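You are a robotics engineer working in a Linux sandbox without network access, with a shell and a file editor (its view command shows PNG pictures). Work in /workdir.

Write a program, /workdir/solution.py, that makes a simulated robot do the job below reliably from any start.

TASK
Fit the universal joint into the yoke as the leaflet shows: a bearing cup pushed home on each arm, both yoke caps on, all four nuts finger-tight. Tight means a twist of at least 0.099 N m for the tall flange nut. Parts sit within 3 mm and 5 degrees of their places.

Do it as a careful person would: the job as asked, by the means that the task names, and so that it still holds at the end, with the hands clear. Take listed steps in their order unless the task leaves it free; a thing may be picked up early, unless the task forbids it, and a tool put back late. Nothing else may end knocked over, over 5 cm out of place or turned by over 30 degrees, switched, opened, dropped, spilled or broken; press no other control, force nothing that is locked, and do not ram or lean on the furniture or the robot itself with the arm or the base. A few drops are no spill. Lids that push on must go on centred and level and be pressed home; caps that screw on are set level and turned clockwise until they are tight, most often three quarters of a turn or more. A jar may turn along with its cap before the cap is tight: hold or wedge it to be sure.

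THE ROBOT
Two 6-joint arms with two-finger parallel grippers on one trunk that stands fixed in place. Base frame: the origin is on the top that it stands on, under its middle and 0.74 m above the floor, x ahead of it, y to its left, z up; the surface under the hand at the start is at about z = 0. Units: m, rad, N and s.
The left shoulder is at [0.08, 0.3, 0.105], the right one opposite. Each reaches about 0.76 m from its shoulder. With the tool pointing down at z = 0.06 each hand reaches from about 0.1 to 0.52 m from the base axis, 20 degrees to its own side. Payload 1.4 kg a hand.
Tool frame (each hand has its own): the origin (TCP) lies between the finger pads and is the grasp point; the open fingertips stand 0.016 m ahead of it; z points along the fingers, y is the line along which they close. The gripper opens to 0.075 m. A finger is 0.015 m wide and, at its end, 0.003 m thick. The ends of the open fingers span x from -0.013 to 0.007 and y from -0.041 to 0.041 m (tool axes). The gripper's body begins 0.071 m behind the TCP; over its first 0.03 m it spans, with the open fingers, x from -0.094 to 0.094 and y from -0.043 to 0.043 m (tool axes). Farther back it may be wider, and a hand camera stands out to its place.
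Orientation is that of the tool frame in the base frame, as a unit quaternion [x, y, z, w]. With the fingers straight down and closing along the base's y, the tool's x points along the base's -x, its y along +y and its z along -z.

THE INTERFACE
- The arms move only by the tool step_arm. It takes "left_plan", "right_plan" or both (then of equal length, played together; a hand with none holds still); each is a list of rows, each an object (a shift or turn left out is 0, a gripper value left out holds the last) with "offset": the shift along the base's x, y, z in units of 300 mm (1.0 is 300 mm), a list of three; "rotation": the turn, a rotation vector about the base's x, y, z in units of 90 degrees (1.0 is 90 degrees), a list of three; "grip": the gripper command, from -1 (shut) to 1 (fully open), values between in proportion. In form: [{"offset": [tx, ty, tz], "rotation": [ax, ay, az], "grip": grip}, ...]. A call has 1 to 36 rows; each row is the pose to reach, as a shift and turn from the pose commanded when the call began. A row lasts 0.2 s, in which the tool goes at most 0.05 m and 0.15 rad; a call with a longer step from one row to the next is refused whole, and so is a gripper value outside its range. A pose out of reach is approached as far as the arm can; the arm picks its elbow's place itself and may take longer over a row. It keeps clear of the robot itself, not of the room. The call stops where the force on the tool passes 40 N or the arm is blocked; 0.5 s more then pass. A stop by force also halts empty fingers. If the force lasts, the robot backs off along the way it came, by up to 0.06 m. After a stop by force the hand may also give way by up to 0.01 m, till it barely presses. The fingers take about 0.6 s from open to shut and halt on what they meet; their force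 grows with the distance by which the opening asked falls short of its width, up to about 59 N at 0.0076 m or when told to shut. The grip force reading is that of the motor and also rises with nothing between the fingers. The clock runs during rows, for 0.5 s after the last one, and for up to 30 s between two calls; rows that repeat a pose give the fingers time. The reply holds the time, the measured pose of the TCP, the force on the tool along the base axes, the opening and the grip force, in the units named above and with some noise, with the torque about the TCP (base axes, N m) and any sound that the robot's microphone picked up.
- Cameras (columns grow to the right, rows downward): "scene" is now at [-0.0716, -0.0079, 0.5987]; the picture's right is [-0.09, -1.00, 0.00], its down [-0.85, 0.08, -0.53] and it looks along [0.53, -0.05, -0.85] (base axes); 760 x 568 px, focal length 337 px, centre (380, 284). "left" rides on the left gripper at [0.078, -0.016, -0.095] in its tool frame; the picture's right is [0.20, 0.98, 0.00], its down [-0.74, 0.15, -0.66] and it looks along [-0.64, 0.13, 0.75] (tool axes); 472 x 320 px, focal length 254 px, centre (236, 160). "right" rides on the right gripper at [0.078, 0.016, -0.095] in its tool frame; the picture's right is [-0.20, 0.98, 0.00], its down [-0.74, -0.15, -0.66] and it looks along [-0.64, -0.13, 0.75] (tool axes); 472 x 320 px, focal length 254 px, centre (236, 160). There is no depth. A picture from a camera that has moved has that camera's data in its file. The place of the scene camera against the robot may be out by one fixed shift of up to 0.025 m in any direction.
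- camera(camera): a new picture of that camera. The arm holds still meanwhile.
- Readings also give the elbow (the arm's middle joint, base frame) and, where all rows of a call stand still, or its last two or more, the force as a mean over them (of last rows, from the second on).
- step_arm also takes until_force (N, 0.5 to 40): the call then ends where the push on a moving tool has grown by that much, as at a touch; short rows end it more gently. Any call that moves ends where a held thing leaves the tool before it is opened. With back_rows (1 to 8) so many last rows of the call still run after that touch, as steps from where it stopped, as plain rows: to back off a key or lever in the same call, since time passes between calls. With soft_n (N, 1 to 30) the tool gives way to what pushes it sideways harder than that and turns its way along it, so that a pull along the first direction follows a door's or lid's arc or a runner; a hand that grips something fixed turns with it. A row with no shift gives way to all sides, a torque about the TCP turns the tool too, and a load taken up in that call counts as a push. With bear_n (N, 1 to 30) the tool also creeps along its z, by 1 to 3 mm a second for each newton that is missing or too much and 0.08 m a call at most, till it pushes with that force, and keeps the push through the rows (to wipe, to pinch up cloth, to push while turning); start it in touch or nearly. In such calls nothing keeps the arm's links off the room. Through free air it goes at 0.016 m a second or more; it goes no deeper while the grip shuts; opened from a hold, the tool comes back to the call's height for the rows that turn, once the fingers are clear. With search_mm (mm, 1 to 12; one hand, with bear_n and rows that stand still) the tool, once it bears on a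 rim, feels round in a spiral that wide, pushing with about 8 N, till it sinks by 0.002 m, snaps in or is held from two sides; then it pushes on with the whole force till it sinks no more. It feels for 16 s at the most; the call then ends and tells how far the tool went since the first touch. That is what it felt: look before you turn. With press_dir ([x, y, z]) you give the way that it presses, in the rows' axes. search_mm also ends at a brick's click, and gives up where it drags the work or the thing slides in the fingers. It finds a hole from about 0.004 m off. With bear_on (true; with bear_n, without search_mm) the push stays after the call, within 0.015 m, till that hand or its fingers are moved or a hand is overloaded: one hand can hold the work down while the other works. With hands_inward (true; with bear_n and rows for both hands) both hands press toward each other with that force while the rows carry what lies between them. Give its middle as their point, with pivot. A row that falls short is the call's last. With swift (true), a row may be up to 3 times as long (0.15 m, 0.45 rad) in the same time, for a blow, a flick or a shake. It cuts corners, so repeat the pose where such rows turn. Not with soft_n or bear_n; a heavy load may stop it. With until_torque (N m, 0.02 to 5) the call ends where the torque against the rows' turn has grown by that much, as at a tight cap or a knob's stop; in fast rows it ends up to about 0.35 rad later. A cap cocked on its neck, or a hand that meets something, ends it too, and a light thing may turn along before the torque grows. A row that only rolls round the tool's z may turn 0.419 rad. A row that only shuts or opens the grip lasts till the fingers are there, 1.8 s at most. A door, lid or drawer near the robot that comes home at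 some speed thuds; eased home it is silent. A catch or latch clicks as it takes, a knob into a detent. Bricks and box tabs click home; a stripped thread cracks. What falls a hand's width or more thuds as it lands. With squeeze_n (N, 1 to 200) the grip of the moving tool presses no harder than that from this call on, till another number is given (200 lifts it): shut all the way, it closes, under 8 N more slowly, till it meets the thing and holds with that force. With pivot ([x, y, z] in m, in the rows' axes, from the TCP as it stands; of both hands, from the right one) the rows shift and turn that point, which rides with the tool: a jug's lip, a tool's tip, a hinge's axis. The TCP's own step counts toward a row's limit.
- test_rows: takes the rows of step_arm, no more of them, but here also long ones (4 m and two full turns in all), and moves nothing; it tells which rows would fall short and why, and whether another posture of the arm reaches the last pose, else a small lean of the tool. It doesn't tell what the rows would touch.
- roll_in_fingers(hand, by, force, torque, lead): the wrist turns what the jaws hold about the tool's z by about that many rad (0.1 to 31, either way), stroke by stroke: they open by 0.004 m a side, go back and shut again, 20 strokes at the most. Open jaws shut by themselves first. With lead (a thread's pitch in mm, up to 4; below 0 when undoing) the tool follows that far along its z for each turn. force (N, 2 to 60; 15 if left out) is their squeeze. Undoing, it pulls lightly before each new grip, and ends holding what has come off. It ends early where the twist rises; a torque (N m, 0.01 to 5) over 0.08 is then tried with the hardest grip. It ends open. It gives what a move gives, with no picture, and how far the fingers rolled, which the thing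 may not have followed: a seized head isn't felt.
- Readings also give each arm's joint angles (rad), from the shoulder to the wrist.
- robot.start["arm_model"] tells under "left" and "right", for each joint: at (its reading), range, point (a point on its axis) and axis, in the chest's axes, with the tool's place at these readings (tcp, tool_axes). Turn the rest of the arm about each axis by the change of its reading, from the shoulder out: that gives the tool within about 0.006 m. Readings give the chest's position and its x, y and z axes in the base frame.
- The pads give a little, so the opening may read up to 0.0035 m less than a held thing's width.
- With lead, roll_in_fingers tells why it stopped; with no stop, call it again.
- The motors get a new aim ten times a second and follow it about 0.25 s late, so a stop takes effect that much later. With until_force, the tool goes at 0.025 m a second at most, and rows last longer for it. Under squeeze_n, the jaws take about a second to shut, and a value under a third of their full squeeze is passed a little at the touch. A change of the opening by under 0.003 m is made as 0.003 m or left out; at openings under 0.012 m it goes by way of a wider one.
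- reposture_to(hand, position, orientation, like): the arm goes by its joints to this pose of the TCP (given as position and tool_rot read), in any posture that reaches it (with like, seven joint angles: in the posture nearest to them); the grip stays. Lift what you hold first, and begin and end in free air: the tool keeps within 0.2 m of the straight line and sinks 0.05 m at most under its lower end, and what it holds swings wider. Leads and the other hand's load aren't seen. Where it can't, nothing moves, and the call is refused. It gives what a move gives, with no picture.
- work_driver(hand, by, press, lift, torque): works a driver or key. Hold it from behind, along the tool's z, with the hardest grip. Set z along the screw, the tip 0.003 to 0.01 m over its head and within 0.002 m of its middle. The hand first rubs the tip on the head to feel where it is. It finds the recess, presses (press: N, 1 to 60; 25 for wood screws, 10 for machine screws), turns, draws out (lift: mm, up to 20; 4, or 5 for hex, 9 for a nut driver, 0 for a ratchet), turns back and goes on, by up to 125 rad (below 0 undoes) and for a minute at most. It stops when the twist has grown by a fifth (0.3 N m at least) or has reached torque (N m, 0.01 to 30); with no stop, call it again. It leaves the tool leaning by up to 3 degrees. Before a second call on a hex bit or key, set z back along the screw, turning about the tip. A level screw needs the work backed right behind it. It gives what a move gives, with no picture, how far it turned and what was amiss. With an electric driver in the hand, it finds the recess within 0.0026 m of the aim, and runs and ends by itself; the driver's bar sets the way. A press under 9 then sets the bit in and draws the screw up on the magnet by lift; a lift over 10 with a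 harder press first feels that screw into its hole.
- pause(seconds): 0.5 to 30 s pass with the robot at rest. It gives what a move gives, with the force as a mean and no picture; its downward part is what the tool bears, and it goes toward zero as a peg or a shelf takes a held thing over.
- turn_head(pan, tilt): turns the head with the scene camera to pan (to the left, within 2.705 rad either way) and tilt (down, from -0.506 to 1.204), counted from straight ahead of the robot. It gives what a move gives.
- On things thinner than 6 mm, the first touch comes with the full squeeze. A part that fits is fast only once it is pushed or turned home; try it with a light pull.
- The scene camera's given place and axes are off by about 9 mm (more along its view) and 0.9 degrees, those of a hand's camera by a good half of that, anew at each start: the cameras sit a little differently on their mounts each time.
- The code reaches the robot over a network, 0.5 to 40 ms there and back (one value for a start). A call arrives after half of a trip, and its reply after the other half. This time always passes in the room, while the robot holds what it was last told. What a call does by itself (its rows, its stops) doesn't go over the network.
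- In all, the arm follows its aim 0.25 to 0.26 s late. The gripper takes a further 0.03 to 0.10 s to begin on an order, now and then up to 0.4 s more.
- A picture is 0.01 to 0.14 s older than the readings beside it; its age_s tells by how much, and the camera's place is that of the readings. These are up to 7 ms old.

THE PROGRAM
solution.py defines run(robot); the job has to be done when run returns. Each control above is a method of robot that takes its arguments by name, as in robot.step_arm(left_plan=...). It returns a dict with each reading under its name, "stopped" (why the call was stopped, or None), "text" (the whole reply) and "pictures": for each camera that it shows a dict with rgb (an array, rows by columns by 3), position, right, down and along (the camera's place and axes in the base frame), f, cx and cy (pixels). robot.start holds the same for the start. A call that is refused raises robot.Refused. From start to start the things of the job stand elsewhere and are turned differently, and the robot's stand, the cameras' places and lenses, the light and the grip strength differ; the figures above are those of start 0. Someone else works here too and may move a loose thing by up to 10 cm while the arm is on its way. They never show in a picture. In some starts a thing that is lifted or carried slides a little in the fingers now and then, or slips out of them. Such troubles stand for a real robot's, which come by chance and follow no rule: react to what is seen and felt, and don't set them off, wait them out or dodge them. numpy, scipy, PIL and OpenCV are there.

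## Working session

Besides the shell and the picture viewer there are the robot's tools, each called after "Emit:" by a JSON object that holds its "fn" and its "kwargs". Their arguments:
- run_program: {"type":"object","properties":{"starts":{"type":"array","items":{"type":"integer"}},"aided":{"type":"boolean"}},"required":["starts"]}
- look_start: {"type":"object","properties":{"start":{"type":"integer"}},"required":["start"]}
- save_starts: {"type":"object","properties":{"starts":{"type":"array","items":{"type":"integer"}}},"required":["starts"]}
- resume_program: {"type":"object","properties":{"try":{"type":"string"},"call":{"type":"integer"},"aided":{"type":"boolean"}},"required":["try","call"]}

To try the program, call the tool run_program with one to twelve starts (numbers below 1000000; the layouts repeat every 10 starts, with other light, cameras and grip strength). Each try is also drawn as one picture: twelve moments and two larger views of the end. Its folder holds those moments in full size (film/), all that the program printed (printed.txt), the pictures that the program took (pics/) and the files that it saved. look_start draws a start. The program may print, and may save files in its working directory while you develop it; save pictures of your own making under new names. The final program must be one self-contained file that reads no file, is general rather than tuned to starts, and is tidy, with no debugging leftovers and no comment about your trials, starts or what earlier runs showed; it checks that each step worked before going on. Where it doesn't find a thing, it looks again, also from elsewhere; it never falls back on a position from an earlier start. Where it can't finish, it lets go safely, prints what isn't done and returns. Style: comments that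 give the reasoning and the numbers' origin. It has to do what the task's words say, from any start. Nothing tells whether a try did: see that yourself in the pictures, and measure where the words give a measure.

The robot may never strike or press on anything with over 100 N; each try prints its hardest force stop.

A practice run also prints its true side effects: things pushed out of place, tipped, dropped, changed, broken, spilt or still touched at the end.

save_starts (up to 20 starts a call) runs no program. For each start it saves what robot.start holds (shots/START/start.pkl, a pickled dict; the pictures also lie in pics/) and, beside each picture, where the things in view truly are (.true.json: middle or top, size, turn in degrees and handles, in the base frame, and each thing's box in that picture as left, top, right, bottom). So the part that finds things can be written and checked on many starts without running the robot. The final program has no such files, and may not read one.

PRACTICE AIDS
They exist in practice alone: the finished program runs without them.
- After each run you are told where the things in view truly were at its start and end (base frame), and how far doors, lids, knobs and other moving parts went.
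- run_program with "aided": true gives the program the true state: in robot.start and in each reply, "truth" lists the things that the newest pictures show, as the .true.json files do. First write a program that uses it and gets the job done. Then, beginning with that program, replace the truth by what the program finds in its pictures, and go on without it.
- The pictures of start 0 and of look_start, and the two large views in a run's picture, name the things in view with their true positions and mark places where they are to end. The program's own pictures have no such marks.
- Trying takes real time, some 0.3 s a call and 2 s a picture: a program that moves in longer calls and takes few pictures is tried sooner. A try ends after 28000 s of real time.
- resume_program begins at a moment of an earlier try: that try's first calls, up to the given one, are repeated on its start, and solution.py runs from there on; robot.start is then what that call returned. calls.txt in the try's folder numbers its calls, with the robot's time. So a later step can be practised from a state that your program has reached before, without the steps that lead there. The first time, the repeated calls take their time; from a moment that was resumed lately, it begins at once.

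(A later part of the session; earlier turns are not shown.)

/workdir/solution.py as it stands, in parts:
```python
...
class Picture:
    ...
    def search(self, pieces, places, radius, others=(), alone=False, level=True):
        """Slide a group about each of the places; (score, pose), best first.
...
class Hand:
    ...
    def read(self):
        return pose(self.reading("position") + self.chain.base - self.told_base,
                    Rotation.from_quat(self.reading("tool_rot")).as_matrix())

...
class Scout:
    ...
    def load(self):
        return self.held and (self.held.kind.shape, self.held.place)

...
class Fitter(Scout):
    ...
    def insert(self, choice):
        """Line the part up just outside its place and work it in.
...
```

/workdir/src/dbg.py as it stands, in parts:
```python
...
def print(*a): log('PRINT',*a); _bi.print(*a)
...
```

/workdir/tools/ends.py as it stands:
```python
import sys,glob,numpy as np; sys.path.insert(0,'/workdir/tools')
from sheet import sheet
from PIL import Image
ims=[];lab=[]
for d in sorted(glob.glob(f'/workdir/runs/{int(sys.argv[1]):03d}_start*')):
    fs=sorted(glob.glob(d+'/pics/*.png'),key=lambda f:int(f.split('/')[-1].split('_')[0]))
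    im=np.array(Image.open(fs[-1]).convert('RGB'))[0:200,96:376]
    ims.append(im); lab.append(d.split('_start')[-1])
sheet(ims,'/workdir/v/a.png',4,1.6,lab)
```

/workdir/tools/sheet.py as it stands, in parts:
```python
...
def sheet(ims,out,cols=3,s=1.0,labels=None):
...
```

Emit:
{"fn": "run_program", "kwargs": {"starts": [164,165,167,168,169,170,201,192,193,176]}}

```text
start 164: the program ran to its end; ended at 1712 s after 1038 calls; force stops 0; side effects: none; picture: runs/060_start164/film.png
truly, at the start (base frame, m): new joint spider middle [0.175, 0.176, 0.012], turned -137.0 degrees; bearing cup middle [0.263, -0.201, 0.022], turned -90.0 degrees; bearing cup middle [0.263, -0.257, 0.022], turned -90.0 degrees; bearing cup middle [0.263, -0.313, 0.022], turned -90.0 degrees; bearing cup middle [0.262, -0.369, 0.022], turned -90.0 degrees; yoke cap middle [0.222, 0.08, 0.01], turned 173.0 degrees; yoke cap middle [0.413, 0.262, 0.01], turned -24.0 degrees; tall flange nut middle [0.365, -0.203, 0.007], turned 70.0 degrees; tall flange nut middle [0.389, -0.002, 0.007], turned 126.0 degrees; tall flange nut middle [0.161, -0.052, 0.007], turned 172.0 degrees; joint parts board middle [0.231, -0.285, 0.008], turned -90.0 degrees; universal joint leaflet middle [0.535, -0.06, 0.133], turned -90.0 degrees; scrap tray middle [0.275, -0.51, 0.015], turned -90.0 degrees; brown float middle [0.325, -0.64, 0.01], turned -90.0 degrees; new float middle [0.235, -0.64, 0.01], turned -90.0 degrees
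truly, at the end (base frame, m): new joint spider middle [0.276, -0.046, 0.066], turned -90.0 degrees; bearing cup middle [0.275, -0.079, 0.066], turned 0.0 degrees; bearing cup middle [0.243, -0.046, 0.066], turned -90.0 degrees; bearing cup middle [0.308, -0.046, 0.066], turned 90.0 degrees; yoke cap middle [0.276, -0.078, 0.076], turned 179.0 degrees; yoke cap middle [0.275, -0.013, 0.076], turned 0.0 degrees; tall flange nut middle [0.298, -0.012, 0.092], turned -120.0 degrees; tall flange nut middle [0.252, -0.012, 0.092], turned 44.0 degrees; tall flange nut middle [0.298, -0.078, 0.092], turned 43.0 degrees; tall flange nut middle [0.252, -0.078, 0.092], turned 102.0 degrees; joint parts board middle [0.23, -0.284, 0.008], turned -90.0 degrees; scrap tray middle [0.275, -0.51, 0.015], turned -90.0 degrees; universal joint leaflet middle [0.535, -0.06, 0.133], turned -90.0 degrees; new float middle [0.235, -0.64, 0.01], turned -90.0 degrees
Working on the cup of the first saddle: the fingers did not close on the cup as they should.
The joint is fitted and the nuts are tight.

start 165: the program ran to its end; ended at 1796 s after 1047 calls; force stops 0; side effects: none; picture: runs/060_start165/film.png
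truly, at the start (base frame, m): new joint spider middle [0.314, 0.206, 0.012], turned -77.0 degrees; bearing cup middle [0.296, -0.2, 0.022], turned -83.0 degrees; bearing cup middle [0.302, -0.255, 0.022], turned -83.0 degrees; bearing cup middle [0.309, -0.311, 0.022], turned -83.0 degrees; bearing cup middle [0.315, -0.367, 0.022], turned -83.0 degrees; yoke cap middle [0.165, 0.318, 0.01], turned 175.0 degrees; yoke cap middle [0.436, -0.045, 0.01], turned -133.0 degrees; tall flange nut middle [0.262, -0.219, 0.015], turned -145.0 degrees; tall flange nut middle [0.16, -0.241, 0.007], turned 174.0 degrees; tall flange nut middle [0.175, -0.097, 0.007], turned 58.0 degrees; tall flange nut middle [0.372, -0.138, 0.007], turned 176.0 degrees; joint parts board middle [0.274, -0.287, 0.008], turned -83.0 degrees; scrap tray middle [0.275, -0.51, 0.015], turned -90.0 degrees; universal joint leaflet middle [0.614, 0.04, 0.133], turned -94.0 degrees; brown float middle [0.325, -0.64, 0.01], turned -90.0 degrees; new float middle [0.235, -0.64, 0.01], turned -90.0 degrees
truly, at the end (base frame, m): new joint spider middle [0.275, -0.046, 0.066], turned 90.0 degrees; bearing cup middle [0.308, -0.046, 0.066], turned 90.0 degrees; bearing cup middle [0.243, -0.045, 0.066], turned -90.0 degrees; yoke cap middle [0.275, -0.011, 0.076], turned 0.0 degrees; yoke cap middle [0.275, -0.078, 0.076], turned 179.0 degrees; tall flange nut middle [0.298, -0.012, 0.092], turned 117.0 degrees; tall flange nut middle [0.252, -0.078, 0.092], turned -19.0 degrees; tall flange nut middle [0.298, -0.078, 0.092], turned 44.0 degrees; tall flange nut middle [0.252, -0.012, 0.092], turned 103.0 degrees; joint parts board middle [0.274, -0.286, 0.008], turned -83.0 degrees; scrap tray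 middle [0.275, -0.51, 0.015], turned -90.0 degrees; brown float middle [0.325, -0.64, 0.01], turned -90.0 degrees; new float middle [0.235, -0.64, 0.01], turned -90.0 degrees; universal joint leaflet middle [0.614, 0.04, 0.133], turned -94.0 degrees
Working on the spider: stopped in row 18 (left hand): the held thing left the tool; the commanded pose is now the measured one.
Working on the spider: the spider has slipped out of the fingers.
The joint is fitted and the nuts are tight.

start 167: the program ran to its end; ended at 1638 s after 991 calls; force stops 0; side effects: none; picture: runs/060_start167/film.png
truly, at the start (base frame, m): new joint spider middle [0.194, 0.236, 0.012], turned -70.0 degrees; bearing cup middle [0.224, -0.232, 0.022], turned -95.0 degrees; bearing cup middle [0.219, -0.288, 0.022], turned -95.0 degrees; bearing cup middle [0.215, -0.344, 0.022], turned -95.0 degrees; yoke cap middle [0.34, 0.368, 0.01], turned 77.0 degrees; yoke cap middle [0.427, 0.235, 0.01], turned -127.0 degrees; tall flange nut middle [0.303, -0.163, 0.007], turned -79.0 degrees; tall flange nut middle [0.096, 0.001, 0.007], turned -111.0 degrees; tall flange nut middle [0.281, -0.237, 0.007], turned 125.0 degrees; tall flange nut middle [0.158, -0.233, 0.015], turned 87.0 degrees; universal joint leaflet middle [0.58, -0.128, 0.133], turned -99.0 degrees; joint parts board middle [0.185, -0.314, 0.008], turned -95.0 degrees; scrap tray middle [0.275, -0.51, 0.015], turned -90.0 degrees; brown float middle [0.325, -0.64, 0.01], turned -90.0 degrees; new float middle [0.235, -0.64, 0.01], turned -90.0 degrees
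truly, at the end (base frame, m): new joint spider middle [0.276, -0.046, 0.066], turned 180.0 degrees; bearing cup middle [0.308, -0.046, 0.066], turned 90.0 degrees; bearing cup middle [0.243, -0.046, 0.066], turned -90.0 degrees; bearing cup middle [0.275, -0.079, 0.066], turned 0.0 degrees; bearing cup middle [0.275, -0.013, 0.066], turned 180.0 degrees; yoke cap middle [0.275, -0.078, 0.076], turned 0.0 degrees; yoke cap middle [0.275, -0.013, 0.076], turned 180.0 degrees; tall flange nut middle [0.298, -0.078, 0.092], turned -78.0 degrees; tall flange nut middle [0.252, -0.012, 0.092], turned 163.0 degrees; tall flange nut middle [0.252, -0.078, 0.092], turned 101.0 degrees; tall flange nut middle [0.298, -0.012, 0.092], turned 180.0 degrees; scrap tray middle [0.275, -0.51, 0.015], turned -90.0 degrees; universal joint leaflet middle [0.58, -0.128, 0.133], turned -99.0 degrees; joint parts board middle [0.185, -0.315, 0.008], turned -95.0 degrees; brown float middle [0.325, -0.64, 0.01], turned -90.0 degrees; new float middle [0.235, -0.64, 0.01], turned -90.0 degrees
Working on the first cap: the cap is no longer where it was.
The joint is fitted and the nuts are tight.

start 168: the program ran to its end; ended at 1808 s after 1118 calls; force stops 0; side effects: none; picture: runs/060_start168/film.png
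truly, at the start (base frame, m): new joint spider middle [0.407, -0.025, 0.012], turned 99.0 degrees; bearing cup middle [0.316, -0.234, 0.022], turned -90.0 degrees; bearing cup middle [0.315, -0.29, 0.022], turned -90.0 degrees; bearing cup middle [0.315, -0.346, 0.022], turned -90.0 degrees; bearing cup middle [0.314, -0.402, 0.022], turned -90.0 degrees; yoke cap middle [0.418, 0.123, 0.01], turned -116.0 degrees; yoke cap middle [0.398, 0.244, 0.01], turned 141.0 degrees; tall flange nut middle [0.129, -0.229, 0.007], turned 18.0 degrees; tall flange nut middle [0.114, -0.043, 0.007], turned 134.0 degrees; tall flange nut middle [0.411, -0.178, 0.007], turned 34.0 degrees; tall flange nut middle [0.183, -0.073, 0.007], turned -54.0 degrees; joint parts board middle [0.283, -0.319, 0.008], turned -90.0 degrees; scrap tray middle [0.275, -0.51, 0.015], turned -90.0 degrees; universal joint leaflet middle [0.618, -0.109, 0.133], turned -97.0 degrees; brown float middle [0.325, -0.64, 0.01], turned -90.0 degrees; new float middle [0.235, -0.64, 0.01], turned -90.0 degrees
truly, at the end (base frame, m): new joint spider middle [0.275, -0.045, 0.066], turned 90.0 degrees; bearing cup middle [0.308, -0.045, 0.066], turned 90.0 degrees; bearing cup middle [0.275, -0.013, 0.066], turned -180.0 degrees; bearing cup middle [0.275, -0.079, 0.066], turned 0.0 degrees; bearing cup middle [0.243, -0.045, 0.066], turned -90.0 degrees; yoke cap middle [0.275, -0.078, 0.076], turned 180.0 degrees; yoke cap middle [0.275, -0.012, 0.076], turned 179.0 degrees; tall flange nut middle [0.252, -0.078, 0.092], turned 163.0 degrees; tall flange nut middle [0.252, -0.012, 0.092], turned 44.0 degrees; tall flange nut middle [0.298, -0.012, 0.092], turned 101.0 degrees; tall flange nut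 middle [0.298, -0.078, 0.092], turned -136.0 degrees; joint parts board middle [0.283, -0.317, 0.008], turned -90.0 degrees; scrap tray middle [0.275, -0.51, 0.015], turned -90.0 degrees; brown float middle [0.325, -0.64, 0.01], turned -90.0 degrees; universal joint leaflet middle [0.618, -0.109, 0.133], turned -97.0 degrees; new float middle [0.235, -0.64, 0.01], turned -90.0 degrees
Working on the third nut: the nut has slipped out of the fingers.
The joint is fitted and the nuts are tight.

start 169: the program ran to its end; ended at 1565 s after 951 calls; force stops 0; side effects: none; picture: runs/060_start169/film.png
truly, at the start (base frame, m): new joint spider middle [0.357, -0.038, 0.012], turned 80.0 degrees; bearing cup middle [0.305, -0.289, 0.022], turned -86.0 degrees; bearing cup middle [0.309, -0.345, 0.022], turned -86.0 degrees; bearing cup middle [0.314, -0.401, 0.022], turned -86.0 degrees; bearing cup middle [0.318, -0.457, 0.022], turned -86.0 degrees; yoke cap middle [0.409, 0.051, 0.01], turned 40.0 degrees; yoke cap middle [0.182, 0.176, 0.01], turned 135.0 degrees; tall flange nut middle [0.199, -0.201, 0.007], turned -51.0 degrees; tall flange nut middle [0.132, -0.164, 0.007], turned 67.0 degrees; tall flange nut middle [0.352, -0.221, 0.007], turned -88.0 degrees; joint parts board middle [0.28, -0.376, 0.008], turned -86.0 degrees; universal joint leaflet middle [0.589, -0.161, 0.133], turned -83.0 degrees; scrap tray middle [0.275, -0.61, 0.015], turned -90.0 degrees
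truly, at the end (base frame, m): new joint spider middle [0.275, -0.145, 0.066], turned 90.0 degrees; bearing cup middle [0.275, -0.178, 0.066], turned 0.0 degrees; bearing cup middle [0.275, -0.113, 0.066], turned -180.0 degrees; bearing cup middle [0.308, -0.145, 0.066], turned 90.0 degrees; bearing cup middle [0.243, -0.146, 0.066], turned -90.0 degrees; yoke cap middle [0.275, -0.112, 0.076], turned 0.0 degrees; yoke cap middle [0.275, -0.178, 0.076], turned 180.0 degrees; tall flange nut middle [0.298, -0.178, 0.092], turned -136.0 degrees; tall flange nut middle [0.252, -0.178, 0.092], turned -78.0 degrees; tall flange nut middle [0.298, -0.112, 0.092], turned 100.0 degrees; tall flange nut middle [0.252, -0.112, 0.092], turned -138.0 degrees; joint parts board middle [0.28, -0.375, 0.008], turned -86.0 degrees; scrap tray middle [0.275, -0.61, 0.015], turned -90.0 degrees; universal joint leaflet middle [0.589, -0.161, 0.133], turned -83.0 degrees; brown float middle [0.325, -0.74, 0.01], turned -90.0 degrees; new float middle [0.235, -0.74, 0.01], turned -90.0 degrees
Working on the cup of the first saddle: there is no way to take the cup.
The joint is fitted and the nuts are tight.

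start 170: the program ran to its end; ended at 1687 s after 955 calls; force stops 0; side effects: none; picture: runs/060_start170/film.png
truly, at the start (base frame, m): new joint spider middle [0.285, 0.007, 0.012], turned 167.0 degrees; bearing cup middle [0.314, -0.264, 0.022], turned -36.0 degrees; bearing cup middle [0.36, -0.296, 0.022], turned -36.0 degrees; bearing cup middle [0.405, -0.329, 0.022], turned -36.0 degrees; bearing cup middle [0.45, -0.362, 0.022], turned -36.0 degrees; yoke cap middle [0.217, 0.09, 0.01], turned -96.0 degrees; yoke cap middle [0.175, 0.16, 0.01], turned 166.0 degrees; tall flange nut middle [0.385, -0.044, 0.007], turned 90.0 degrees; tall flange nut middle [0.409, -0.232, 0.007], turned 94.0 degrees; tall flange nut middle [0.159, -0.143, 0.007], turned 134.0 degrees; tall flange nut middle [0.328, -0.377, 0.015], turned 149.0 degrees; joint parts board middle [0.364, -0.339, 0.008], turned -36.0 degrees; scrap tray middle [0.555, -0.449, 0.015], turned -45.0 degrees; universal joint leaflet middle [0.463, 0.071, 0.133], turned -46.0 degrees; new float middle [0.619, -0.569, 0.01], turned -45.0 degrees
truly, at the end (base frame, m): new joint spider middle [0.227, -0.12, 0.066], turned 135.0 degrees; bearing cup middle [0.25, -0.144, 0.066], turned 45.0 degrees; bearing cup middle [0.204, -0.143, 0.066], turned -45.0 degrees; bearing cup middle [0.204, -0.098, 0.066], turned -135.0 degrees; bearing cup middle [0.25, -0.097, 0.066], turned 135.0 degrees; yoke cap middle [0.25, -0.144, 0.076], turned -135.0 degrees; yoke cap middle [0.203, -0.097, 0.076], turned 44.0 degrees; tall flange nut middle [0.187, -0.113, 0.092], turned 27.0 degrees; tall flange nut middle [0.219, -0.081, 0.092], turned 147.0 degrees; tall flange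 nut middle [0.266, -0.127, 0.092], turned 85.0 degrees; tall flange nut middle [0.233, -0.16, 0.092], turned 86.0 degrees; joint parts board middle [0.363, -0.339, 0.008], turned -36.0 degrees; scrap tray middle [0.555, -0.449, 0.015], turned -45.0 degrees; new float middle [0.619, -0.569, 0.01], turned -45.0 degrees; brown float middle [0.682, -0.506, 0.01], turned -45.0 degrees; universal joint leaflet middle [0.463, 0.071, 0.133], turned -46.0 degrees
The joint is fitted and the nuts are tight.

start 201: the program ran to its end; ended at 1780 s after 1064 calls; force stops 0; side effects: none; picture: runs/060_start201/film.png
truly, at the start (base frame, m): new joint spider middle [0.214, 0.04, 0.012], turned 157.0 degrees; bearing cup middle [0.359, -0.176, 0.022], turned -50.0 degrees; bearing cup middle [0.395, -0.219, 0.022], turned -50.0 degrees; bearing cup middle [0.431, -0.262, 0.022], turned -50.0 degrees; bearing cup middle [0.467, -0.305, 0.022], turned -50.0 degrees; yoke cap middle [0.116, 0.001, 0.01], turned -12.0 degrees; yoke cap middle [0.106, -0.17, 0.01], turned -39.0 degrees; tall flange nut middle [0.183, -0.212, 0.007], turned 79.0 degrees; tall flange nut middle [0.305, -0.409, 0.007], turned -99.0 degrees; tall flange nut middle [0.592, -0.27, 0.007], turned -17.0 degrees; joint parts board middle [0.388, -0.261, 0.008], turned -50.0 degrees; scrap tray middle [0.555, -0.449, 0.015], turned -45.0 degrees; universal joint leaflet middle [0.493, 0.064, 0.133], turned -58.0 degrees; new float middle [0.619, -0.569, 0.01], turned -45.0 degrees; brown float middle [0.682, -0.506, 0.01], turned -45.0 degrees
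truly, at the end (base frame, m): new joint spider middle [0.227, -0.121, 0.066], turned 135.0 degrees; bearing cup middle [0.204, -0.143, 0.066], turned -45.0 degrees; bearing cup middle [0.204, -0.098, 0.066], turned -135.0 degrees; bearing cup middle [0.25, -0.098, 0.066], turned 135.0 degrees; yoke cap middle [0.203, -0.098, 0.076], turned 45.0 degrees; yoke cap middle [0.249, -0.143, 0.076], turned 45.0 degrees; tall flange nut middle [0.266, -0.127, 0.092], turned 88.0 degrees; tall flange nut middle [0.233, -0.16, 0.092], turned -93.0 degrees; tall flange nut middle [0.219, -0.081, 0.092], turned 28.0 degrees; tall flange nut middle [0.187, -0.113, 0.092], turned -160.0 degrees; joint parts board middle [0.388, -0.261, 0.008], turned -50.0 degrees; scrap tray middle [0.555, -0.449, 0.015], turned -45.0 degrees; new float middle [0.619, -0.569, 0.01], turned -45.0 degrees; universal joint leaflet middle [0.493, 0.064, 0.133], turned -58.0 degrees; brown float middle [0.682, -0.506, 0.01], turned -45.0 degrees
The joint is fitted and the nuts are tight.

start 192: the program ran to its end; ended at 1996 s after 1158 calls; force stops 0; side effects: none; picture: runs/060_start192/film.png
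truly, at the start (base frame, m): new joint spider middle [0.154, 0.006, 0.012], turned -22.0 degrees; bearing cup middle [0.225, -0.27, 0.022], turned -94.0 degrees; bearing cup middle [0.221, -0.326, 0.022], turned -94.0 degrees; yoke cap middle [0.359, 0.048, 0.01], turned 4.0 degrees; yoke cap middle [0.148, 0.163, 0.01], turned -8.0 degrees; tall flange nut middle [0.28, -0.38, 0.007], turned 33.0 degrees; tall flange nut middle [0.363, -0.105, 0.007], turned -75.0 degrees; tall flange nut middle [0.259, -0.197, 0.007], turned -156.0 degrees; joint parts board middle [0.187, -0.352, 0.008], turned -94.0 degrees; universal joint leaflet middle [0.571, -0.068, 0.133], turned -98.0 degrees; scrap tray middle [0.275, -0.56, 0.015], turned -90.0 degrees; brown float middle [0.325, -0.69, 0.01], turned -90.0 degrees; new float middle [0.235, -0.69, 0.01], turned -90.0 degrees
truly, at the end (base frame, m): new joint spider middle [0.275, -0.096, 0.066], turned 0.0 degrees; bearing cup middle [0.243, -0.096, 0.066], turned -90.0 degrees; bearing cup middle [0.308, -0.096, 0.066], turned 90.0 degrees; bearing cup middle [0.275, -0.128, 0.066], turned 0.0 degrees; bearing cup middle [0.275, -0.063, 0.066], turned -180.0 degrees; yoke cap middle [0.275, -0.062, 0.076], turned -1.0 degrees; yoke cap middle [0.275, -0.128, 0.076], turned -179.0 degrees; tall flange nut middle [0.298, -0.062, 0.092], turned 161.0 degrees; tall flange nut middle [0.298, -0.128, 0.092], turned 103.0 degrees; tall flange nut middle [0.252, -0.128, 0.092], turned -151.0 degrees; tall flange nut middle [0.252, -0.062, 0.092], turned 164.0 degrees; scrap tray middle [0.275, -0.56, 0.015], turned -90.0 degrees; joint parts board middle [0.187, -0.352, 0.008], turned -94.0 degrees; brown float middle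 [0.325, -0.69, 0.01], turned -90.0 degrees; new float middle [0.235, -0.69, 0.01], turned -90.0 degrees; universal joint leaflet middle [0.571, -0.068, 0.133], turned -98.0 degrees
Working on the cup of the first free arm: the cup has slipped out of the fingers.
Working on the first cap: the cap is no longer where it was.
Working on the first nut: the nut is no longer where it was.
Working on the fourth nut: the nut does not lie as it seemed to.
Working on the fourth nut: the nut is no longer where it was.
Working on the fourth nut: there is no way to take the nut.
Working on the fourth nut: the fingers did not close on the nut as they should.
Working on the fourth nut: stopped in row 11 (left hand): the held thing left the tool; the commanded pose is now the measured one.
Working on the fourth nut: the nut has slipped out of the fingers.
The joint is fitted and the nuts are tight.

start 193: the program ran to its end; ended at 1551 s after 937 calls; force stops 0; side effects: none; picture: runs/060_start193/film.png
truly, at the start (base frame, m): new joint spider middle [0.191, -0.35, 0.012], turned 131.0 degrees; bearing cup middle [0.369, -0.311, 0.022], turned -46.0 degrees; bearing cup middle [0.408, -0.351, 0.022], turned -46.0 degrees; bearing cup middle [0.447, -0.391, 0.022], turned -46.0 degrees; bearing cup middle [0.486, -0.431, 0.022], turned -46.0 degrees; yoke cap middle [0.312, -0.079, 0.01], turned -154.0 degrees; yoke cap middle [0.034, 0.156, 0.01], turned -102.0 degrees; tall flange nut middle [0.308, -0.444, 0.007], turned -7.0 degrees; tall flange nut middle [0.216, -0.048, 0.007], turned -128.0 degrees; tall flange nut middle [0.397, -0.172, 0.007], turned 83.0 degrees; tall flange nut middle [0.546, -0.309, 0.007], turned -164.0 degrees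; joint parts board middle [0.405, -0.394, 0.008], turned -46.0 degrees; scrap tray middle [0.555, -0.52, 0.015], turned -45.0 degrees; universal joint leaflet middle [0.484, 0.036, 0.133], turned -39.0 degrees; brown float middle [0.682, -0.576, 0.01], turned -45.0 degrees; new float middle [0.619, -0.64, 0.01], turned -45.0 degrees
truly, at the end (base frame, m): new joint spider middle [0.227, -0.191, 0.066], turned -135.0 degrees; bearing cup middle [0.204, -0.168, 0.066], turned -135.0 degrees; bearing cup middle [0.25, -0.215, 0.066], turned 45.0 degrees; bearing cup middle [0.204, -0.214, 0.066], turned -45.0 degrees; bearing cup middle [0.25, -0.168, 0.066], turned 135.0 degrees; yoke cap middle [0.25, -0.214, 0.076], turned -135.0 degrees; yoke cap middle [0.203, -0.168, 0.076], turned -134.0 degrees; tall flange nut middle [0.233, -0.231, 0.092], turned 12.0 degrees; tall flange nut middle [0.266, -0.198, 0.092], turned 148.0 degrees; tall flange nut middle [0.187, -0.184, 0.092], turned 135.0 degrees; tall flange nut middle [0.219, -0.151, 0.092], turned -152.0 degrees; joint parts board middle [0.406, -0.394, 0.008], turned -46.0 degrees; scrap tray middle [0.555, -0.52, 0.015], turned -45.0 degrees; universal joint leaflet middle [0.484, 0.036, 0.133], turned -39.0 degrees; new float middle [0.619, -0.64, 0.01], turned -45.0 degrees; brown float middle [0.682, -0.576, 0.01], turned -45.0 degrees
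Working on the cup of the second saddle: the fingers did not close on the cup as they should.
Working on the cup of the second saddle: the fingers did not close on the cup as they should.
Working on the cup of the second free arm: the cup is no longer where it was.
The joint is fitted and the nuts are tight.

start 176: the program ran to its end; ended at 1560 s after 923 calls; force stops 0; side effects: none; picture: runs/060_start176/film.png
truly, at the start (base frame, m): new joint spider middle [0.347, -0.018, 0.012], turned 107.0 degrees; bearing cup middle [0.297, -0.362, 0.022], turned -88.0 degrees; bearing cup middle [0.299, -0.418, 0.022], turned -88.0 degrees; bearing cup middle [0.3, -0.474, 0.022], turned -88.0 degrees; bearing cup middle [0.302, -0.53, 0.022], turned -88.0 degrees; yoke cap middle [0.107, -0.103, 0.01], turned -131.0 degrees; yoke cap middle [0.072, 0.119, 0.01], turned -108.0 degrees; tall flange nut middle [-0.037, -0.474, 0.007], turned -43.0 degrees; tall flange nut middle [0.315, -0.289, 0.007], turned -118.0 degrees; tall flange nut middle [0.355, -0.232, 0.007], turned -160.0 degrees; tall flange nut middle [0.263, -0.353, 0.015], turned 134.0 degrees; scrap tray middle [0.225, -0.66, 0.015], turned -90.0 degrees; joint parts board middle [0.267, -0.447, 0.008], turned -88.0 degrees; new float middle [0.185, -0.79, 0.01], turned -90.0 degrees; brown float middle [0.275, -0.79, 0.01], turned -90.0 degrees
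truly, at the end (base frame, m): new joint spider middle [0.226, -0.196, 0.066], turned 90.0 degrees; bearing cup middle [0.225, -0.163, 0.066], turned -180.0 degrees; bearing cup middle [0.258, -0.195, 0.066], turned 90.0 degrees; bearing cup middle [0.225, -0.229, 0.066], turned 0.0 degrees; bearing cup middle [0.193, -0.196, 0.066], turned -90.0 degrees; yoke cap middle [0.225, -0.228, 0.076], turned -180.0 degrees; yoke cap middle [0.225, -0.162, 0.076], turned 180.0 degrees; tall flange nut middle [0.248, -0.162, 0.092], turned 42.0 degrees; tall flange nut middle [0.248, -0.228, 0.092], turned -134.0 degrees; tall flange nut middle [0.202, -0.162, 0.092], turned 162.0 degrees; tall flange nut middle [0.202, -0.228, 0.092], turned 162.0 degrees; scrap tray middle [0.225, -0.66, 0.015], turned -90.0 degrees; joint parts board middle [0.267, -0.447, 0.008], turned -88.0 degrees; new float middle [0.185, -0.79, 0.01], turned -90.0 degrees; brown float middle [0.275, -0.79, 0.01], turned -90.0 degrees; universal joint leaflet middle [0.563, -0.139, 0.133], turned -90.0 degrees
The joint is fitted and the nuts are tight.
```

```bash
cd /workdir; cmp solution.py old/src060/solution.py && echo same; ls -d runs/060*; python3 tools/ends.py 60
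```

```text
same
runs/060_start164
runs/060_start165
runs/060_start167
runs/060_start168
runs/060_start169
runs/060_start170
runs/060_start176
runs/060_start192
runs/060_start193
runs/060_start201
```

View /workdir/v/a.png

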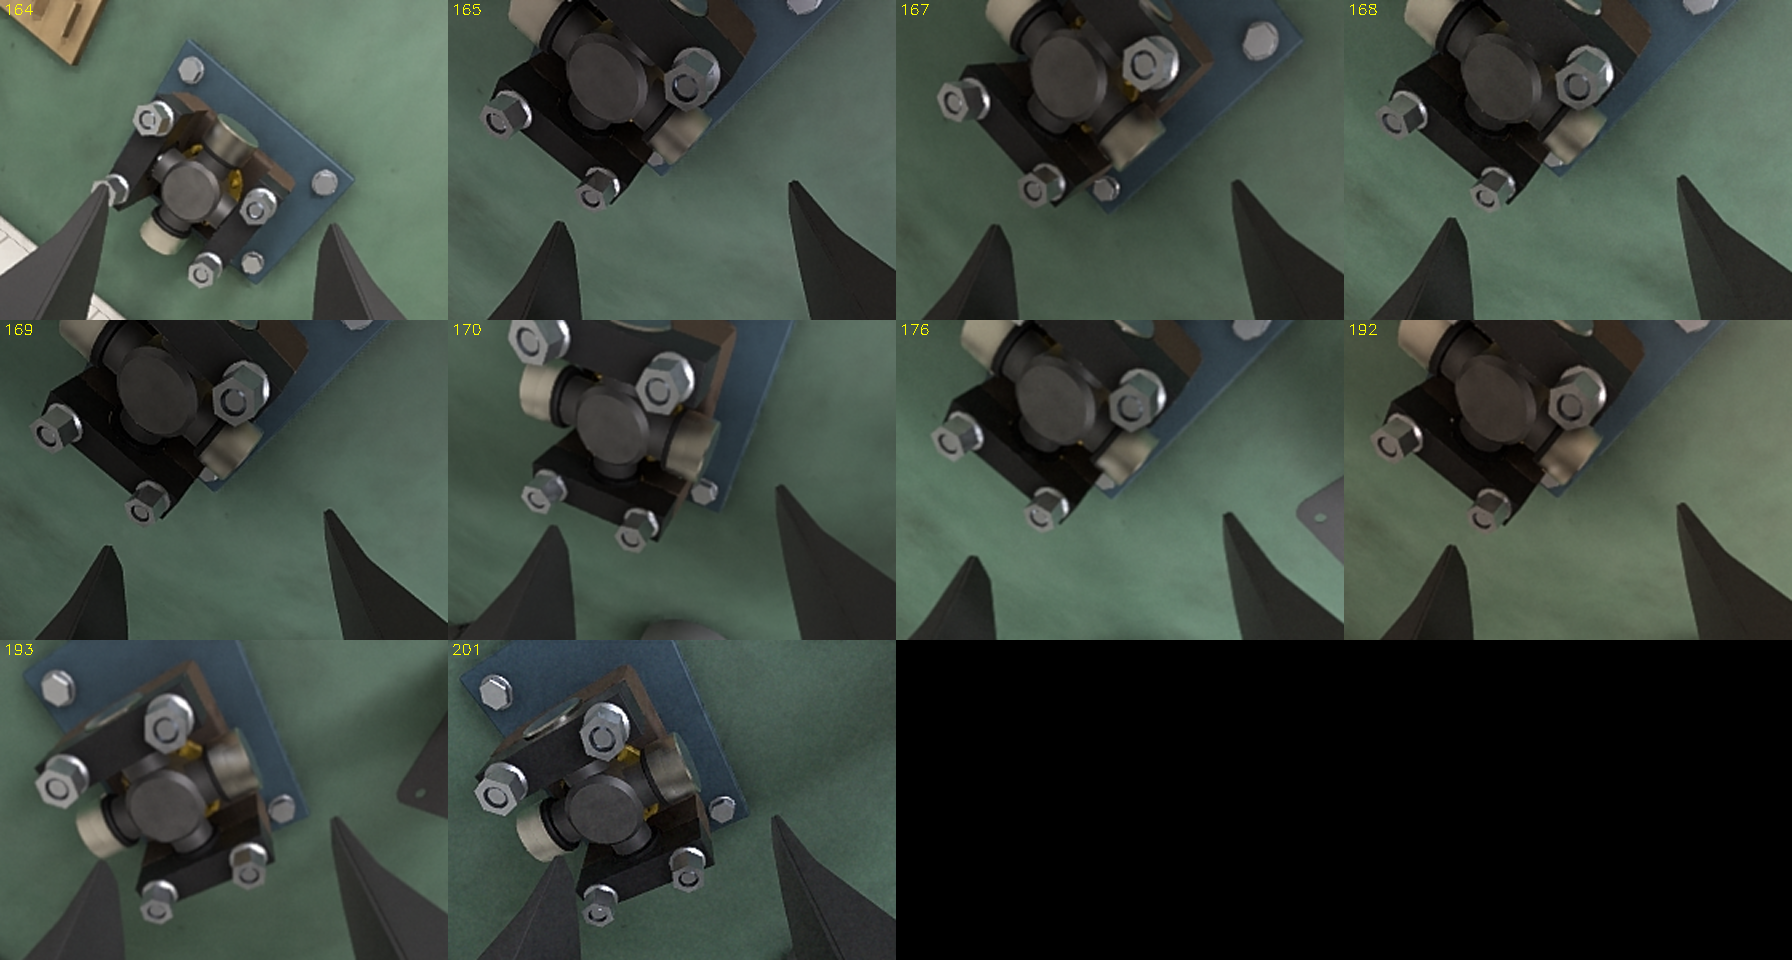

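```bash
cd /workdir; cat > v/saddle.py <<'E'
import glob,cv2,sys,numpy as np,json
sys.path.insert(0,'/workdir/tools');from sheet import sheet
ims=[];lab=[]
for s,c in ((164,(0.275,-0.045)),(165,(0.275,-0.045)),(201,(0.2265,-0.12))):
    d=f'/workdir/runs/060_start{s}'; rows=[]
    for f in sorted(glob.glob(d+'/pics/*_[lr]*.json'),key=lambda f:int(f.split('/')[-1].split('_')[0])):
        j=json.load(open(f)); n=int(f.split('/')[-1].split('_')[0]); p=np.array(j['position']); t=np.array([*c,0.066])-p
        if np.linalg.norm(t)<0.2 and t@np.array(j['along'])/np.linalg.norm(t)>0.85: rows.append((n,f[:-5]+'.png'))
    last=rows[-1][0]
    for share in (0.33,0.38,0.43,0.48,0.55,0.7):
        n,f=min(rows,key=lambda r:abs(r[0]-share*last)); ims.append(cv2.imread(f)[:,:,::-1]); lab.append(f'{s} {n}')
sheet(ims,'/workdir/v/a.png',6,0.9,lab)
E
python3 v/saddle.py
python3 - <<'E'
import tokenize,re,ast
src=open('/workdir/solution.py').read()
for t in tokenize.generate_tokens(open('/workdir/solution.py').readline):
    if t.type==tokenize.COMMENT or (t.type==tokenize.STRING and t.string.startswith('"""')):
        for l in t.string.split('\n'):
            if re.search(r'\b(trials?|tries|starts? \d|practice|earlier runs?|debug|TODO|layouts?|in tests?)\b',l,re.I): print(t.start[0],l.strip()[:150])
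print([l for l in src.split('\n') if re.match(r'(import|from) ',l)])
print([l.strip()[:90] for l in src.split('\n') if re.search(r'\bprint\(|\bopen\(|imwrite|np\.load|truth',l)])
E
sed -n 1,25p solution.py
```

```text
1783 # The tips start 4 mm up, and the foremost point of the fingers 6 mm behind the part.
['import copy', 'import itertools', 'import math', 'import cv2', 'import numpy as np', 'from scipy import ndimage', 'from scipy.optimize import least_squares', 'from scipy.sparse.csgraph import dijkstra', 'from scipy.spatial import ConvexHull', 'from scipy.spatial.transform import Rotation']
['print(f"Sighting the yoke: {trouble}.")', 'print(f"Looking for a {kind.name}: {trouble}.")', 'print(f"Working on {goal.name}: {trouble}.")', 'print(f"Clearing up: {trouble}.")', 'print(f"Stopped: {trouble}.")', 'print("Not done: " + ", ".join(missing) + "." if missing else "The joint is fitted and the']
"""Fits a universal joint into its yoke: the spider, four bearing cups, two caps and four nuts.

The arms' readings are off by some millimetres and degrees, and the fits leave less than one. So the
work goes by sight. The edges of known shapes are fitted to the hands' pictures; the yoke, which is
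bolted down, is the mark from which each arm's errors are reckoned and against which a held part is
lined up. A map of the bench tells where parts may lie and where the arms have room.

Each step is chosen from what is in the hand and in the yoke, and is checked in a picture. Thus a part
that was moved, has slid or has fallen is simply found and taken anew.
"""
import copy
import itertools
import math

import cv2
import numpy as np
from scipy import ndimage
from scipy.optimize import least_squares
from scipy.sparse.csgraph import dijkstra
from scipy.spatial import ConvexHull
from scipy.spatial.transform import Rotation

MM = 0.001
DEG = math.pi / 180
EX, EY, EZ = np.eye(3)
```

View /workdir/v/a.png

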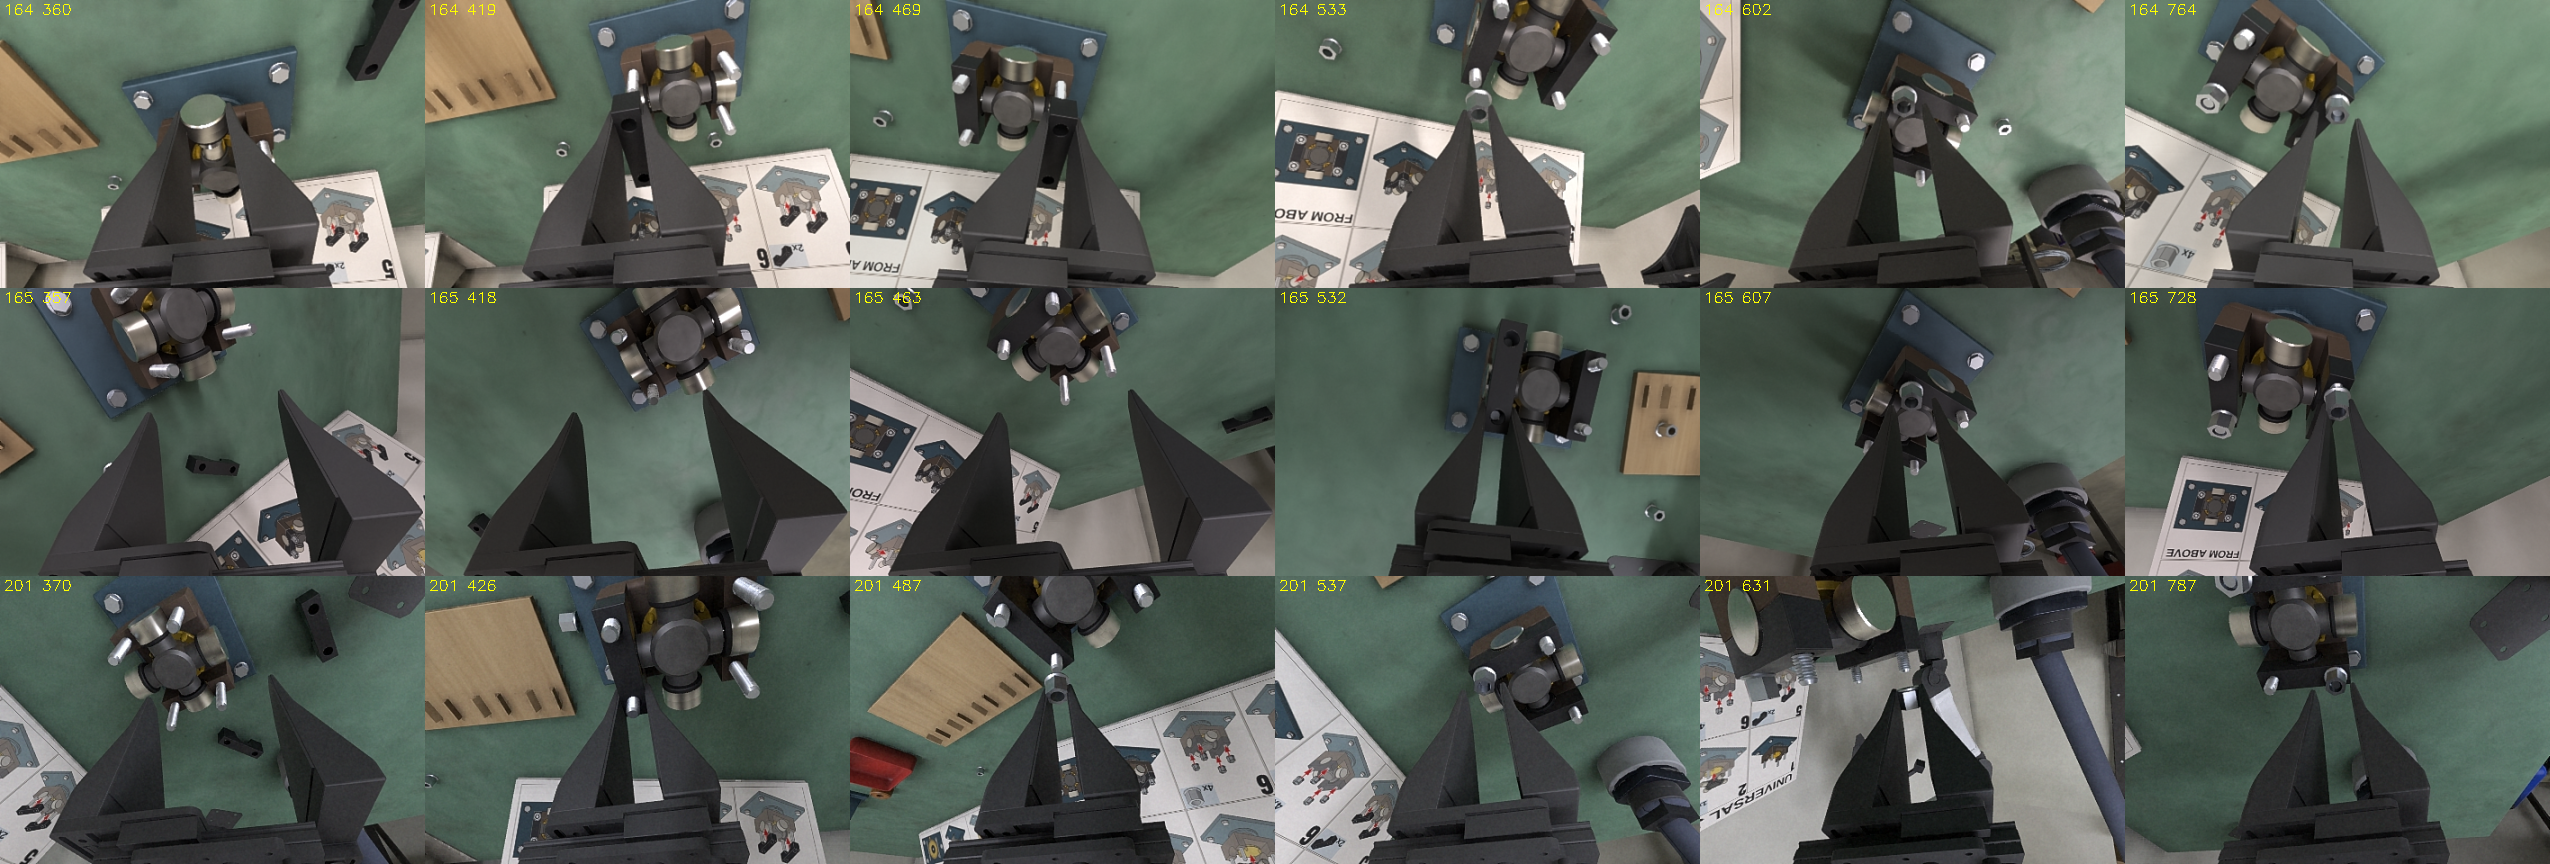

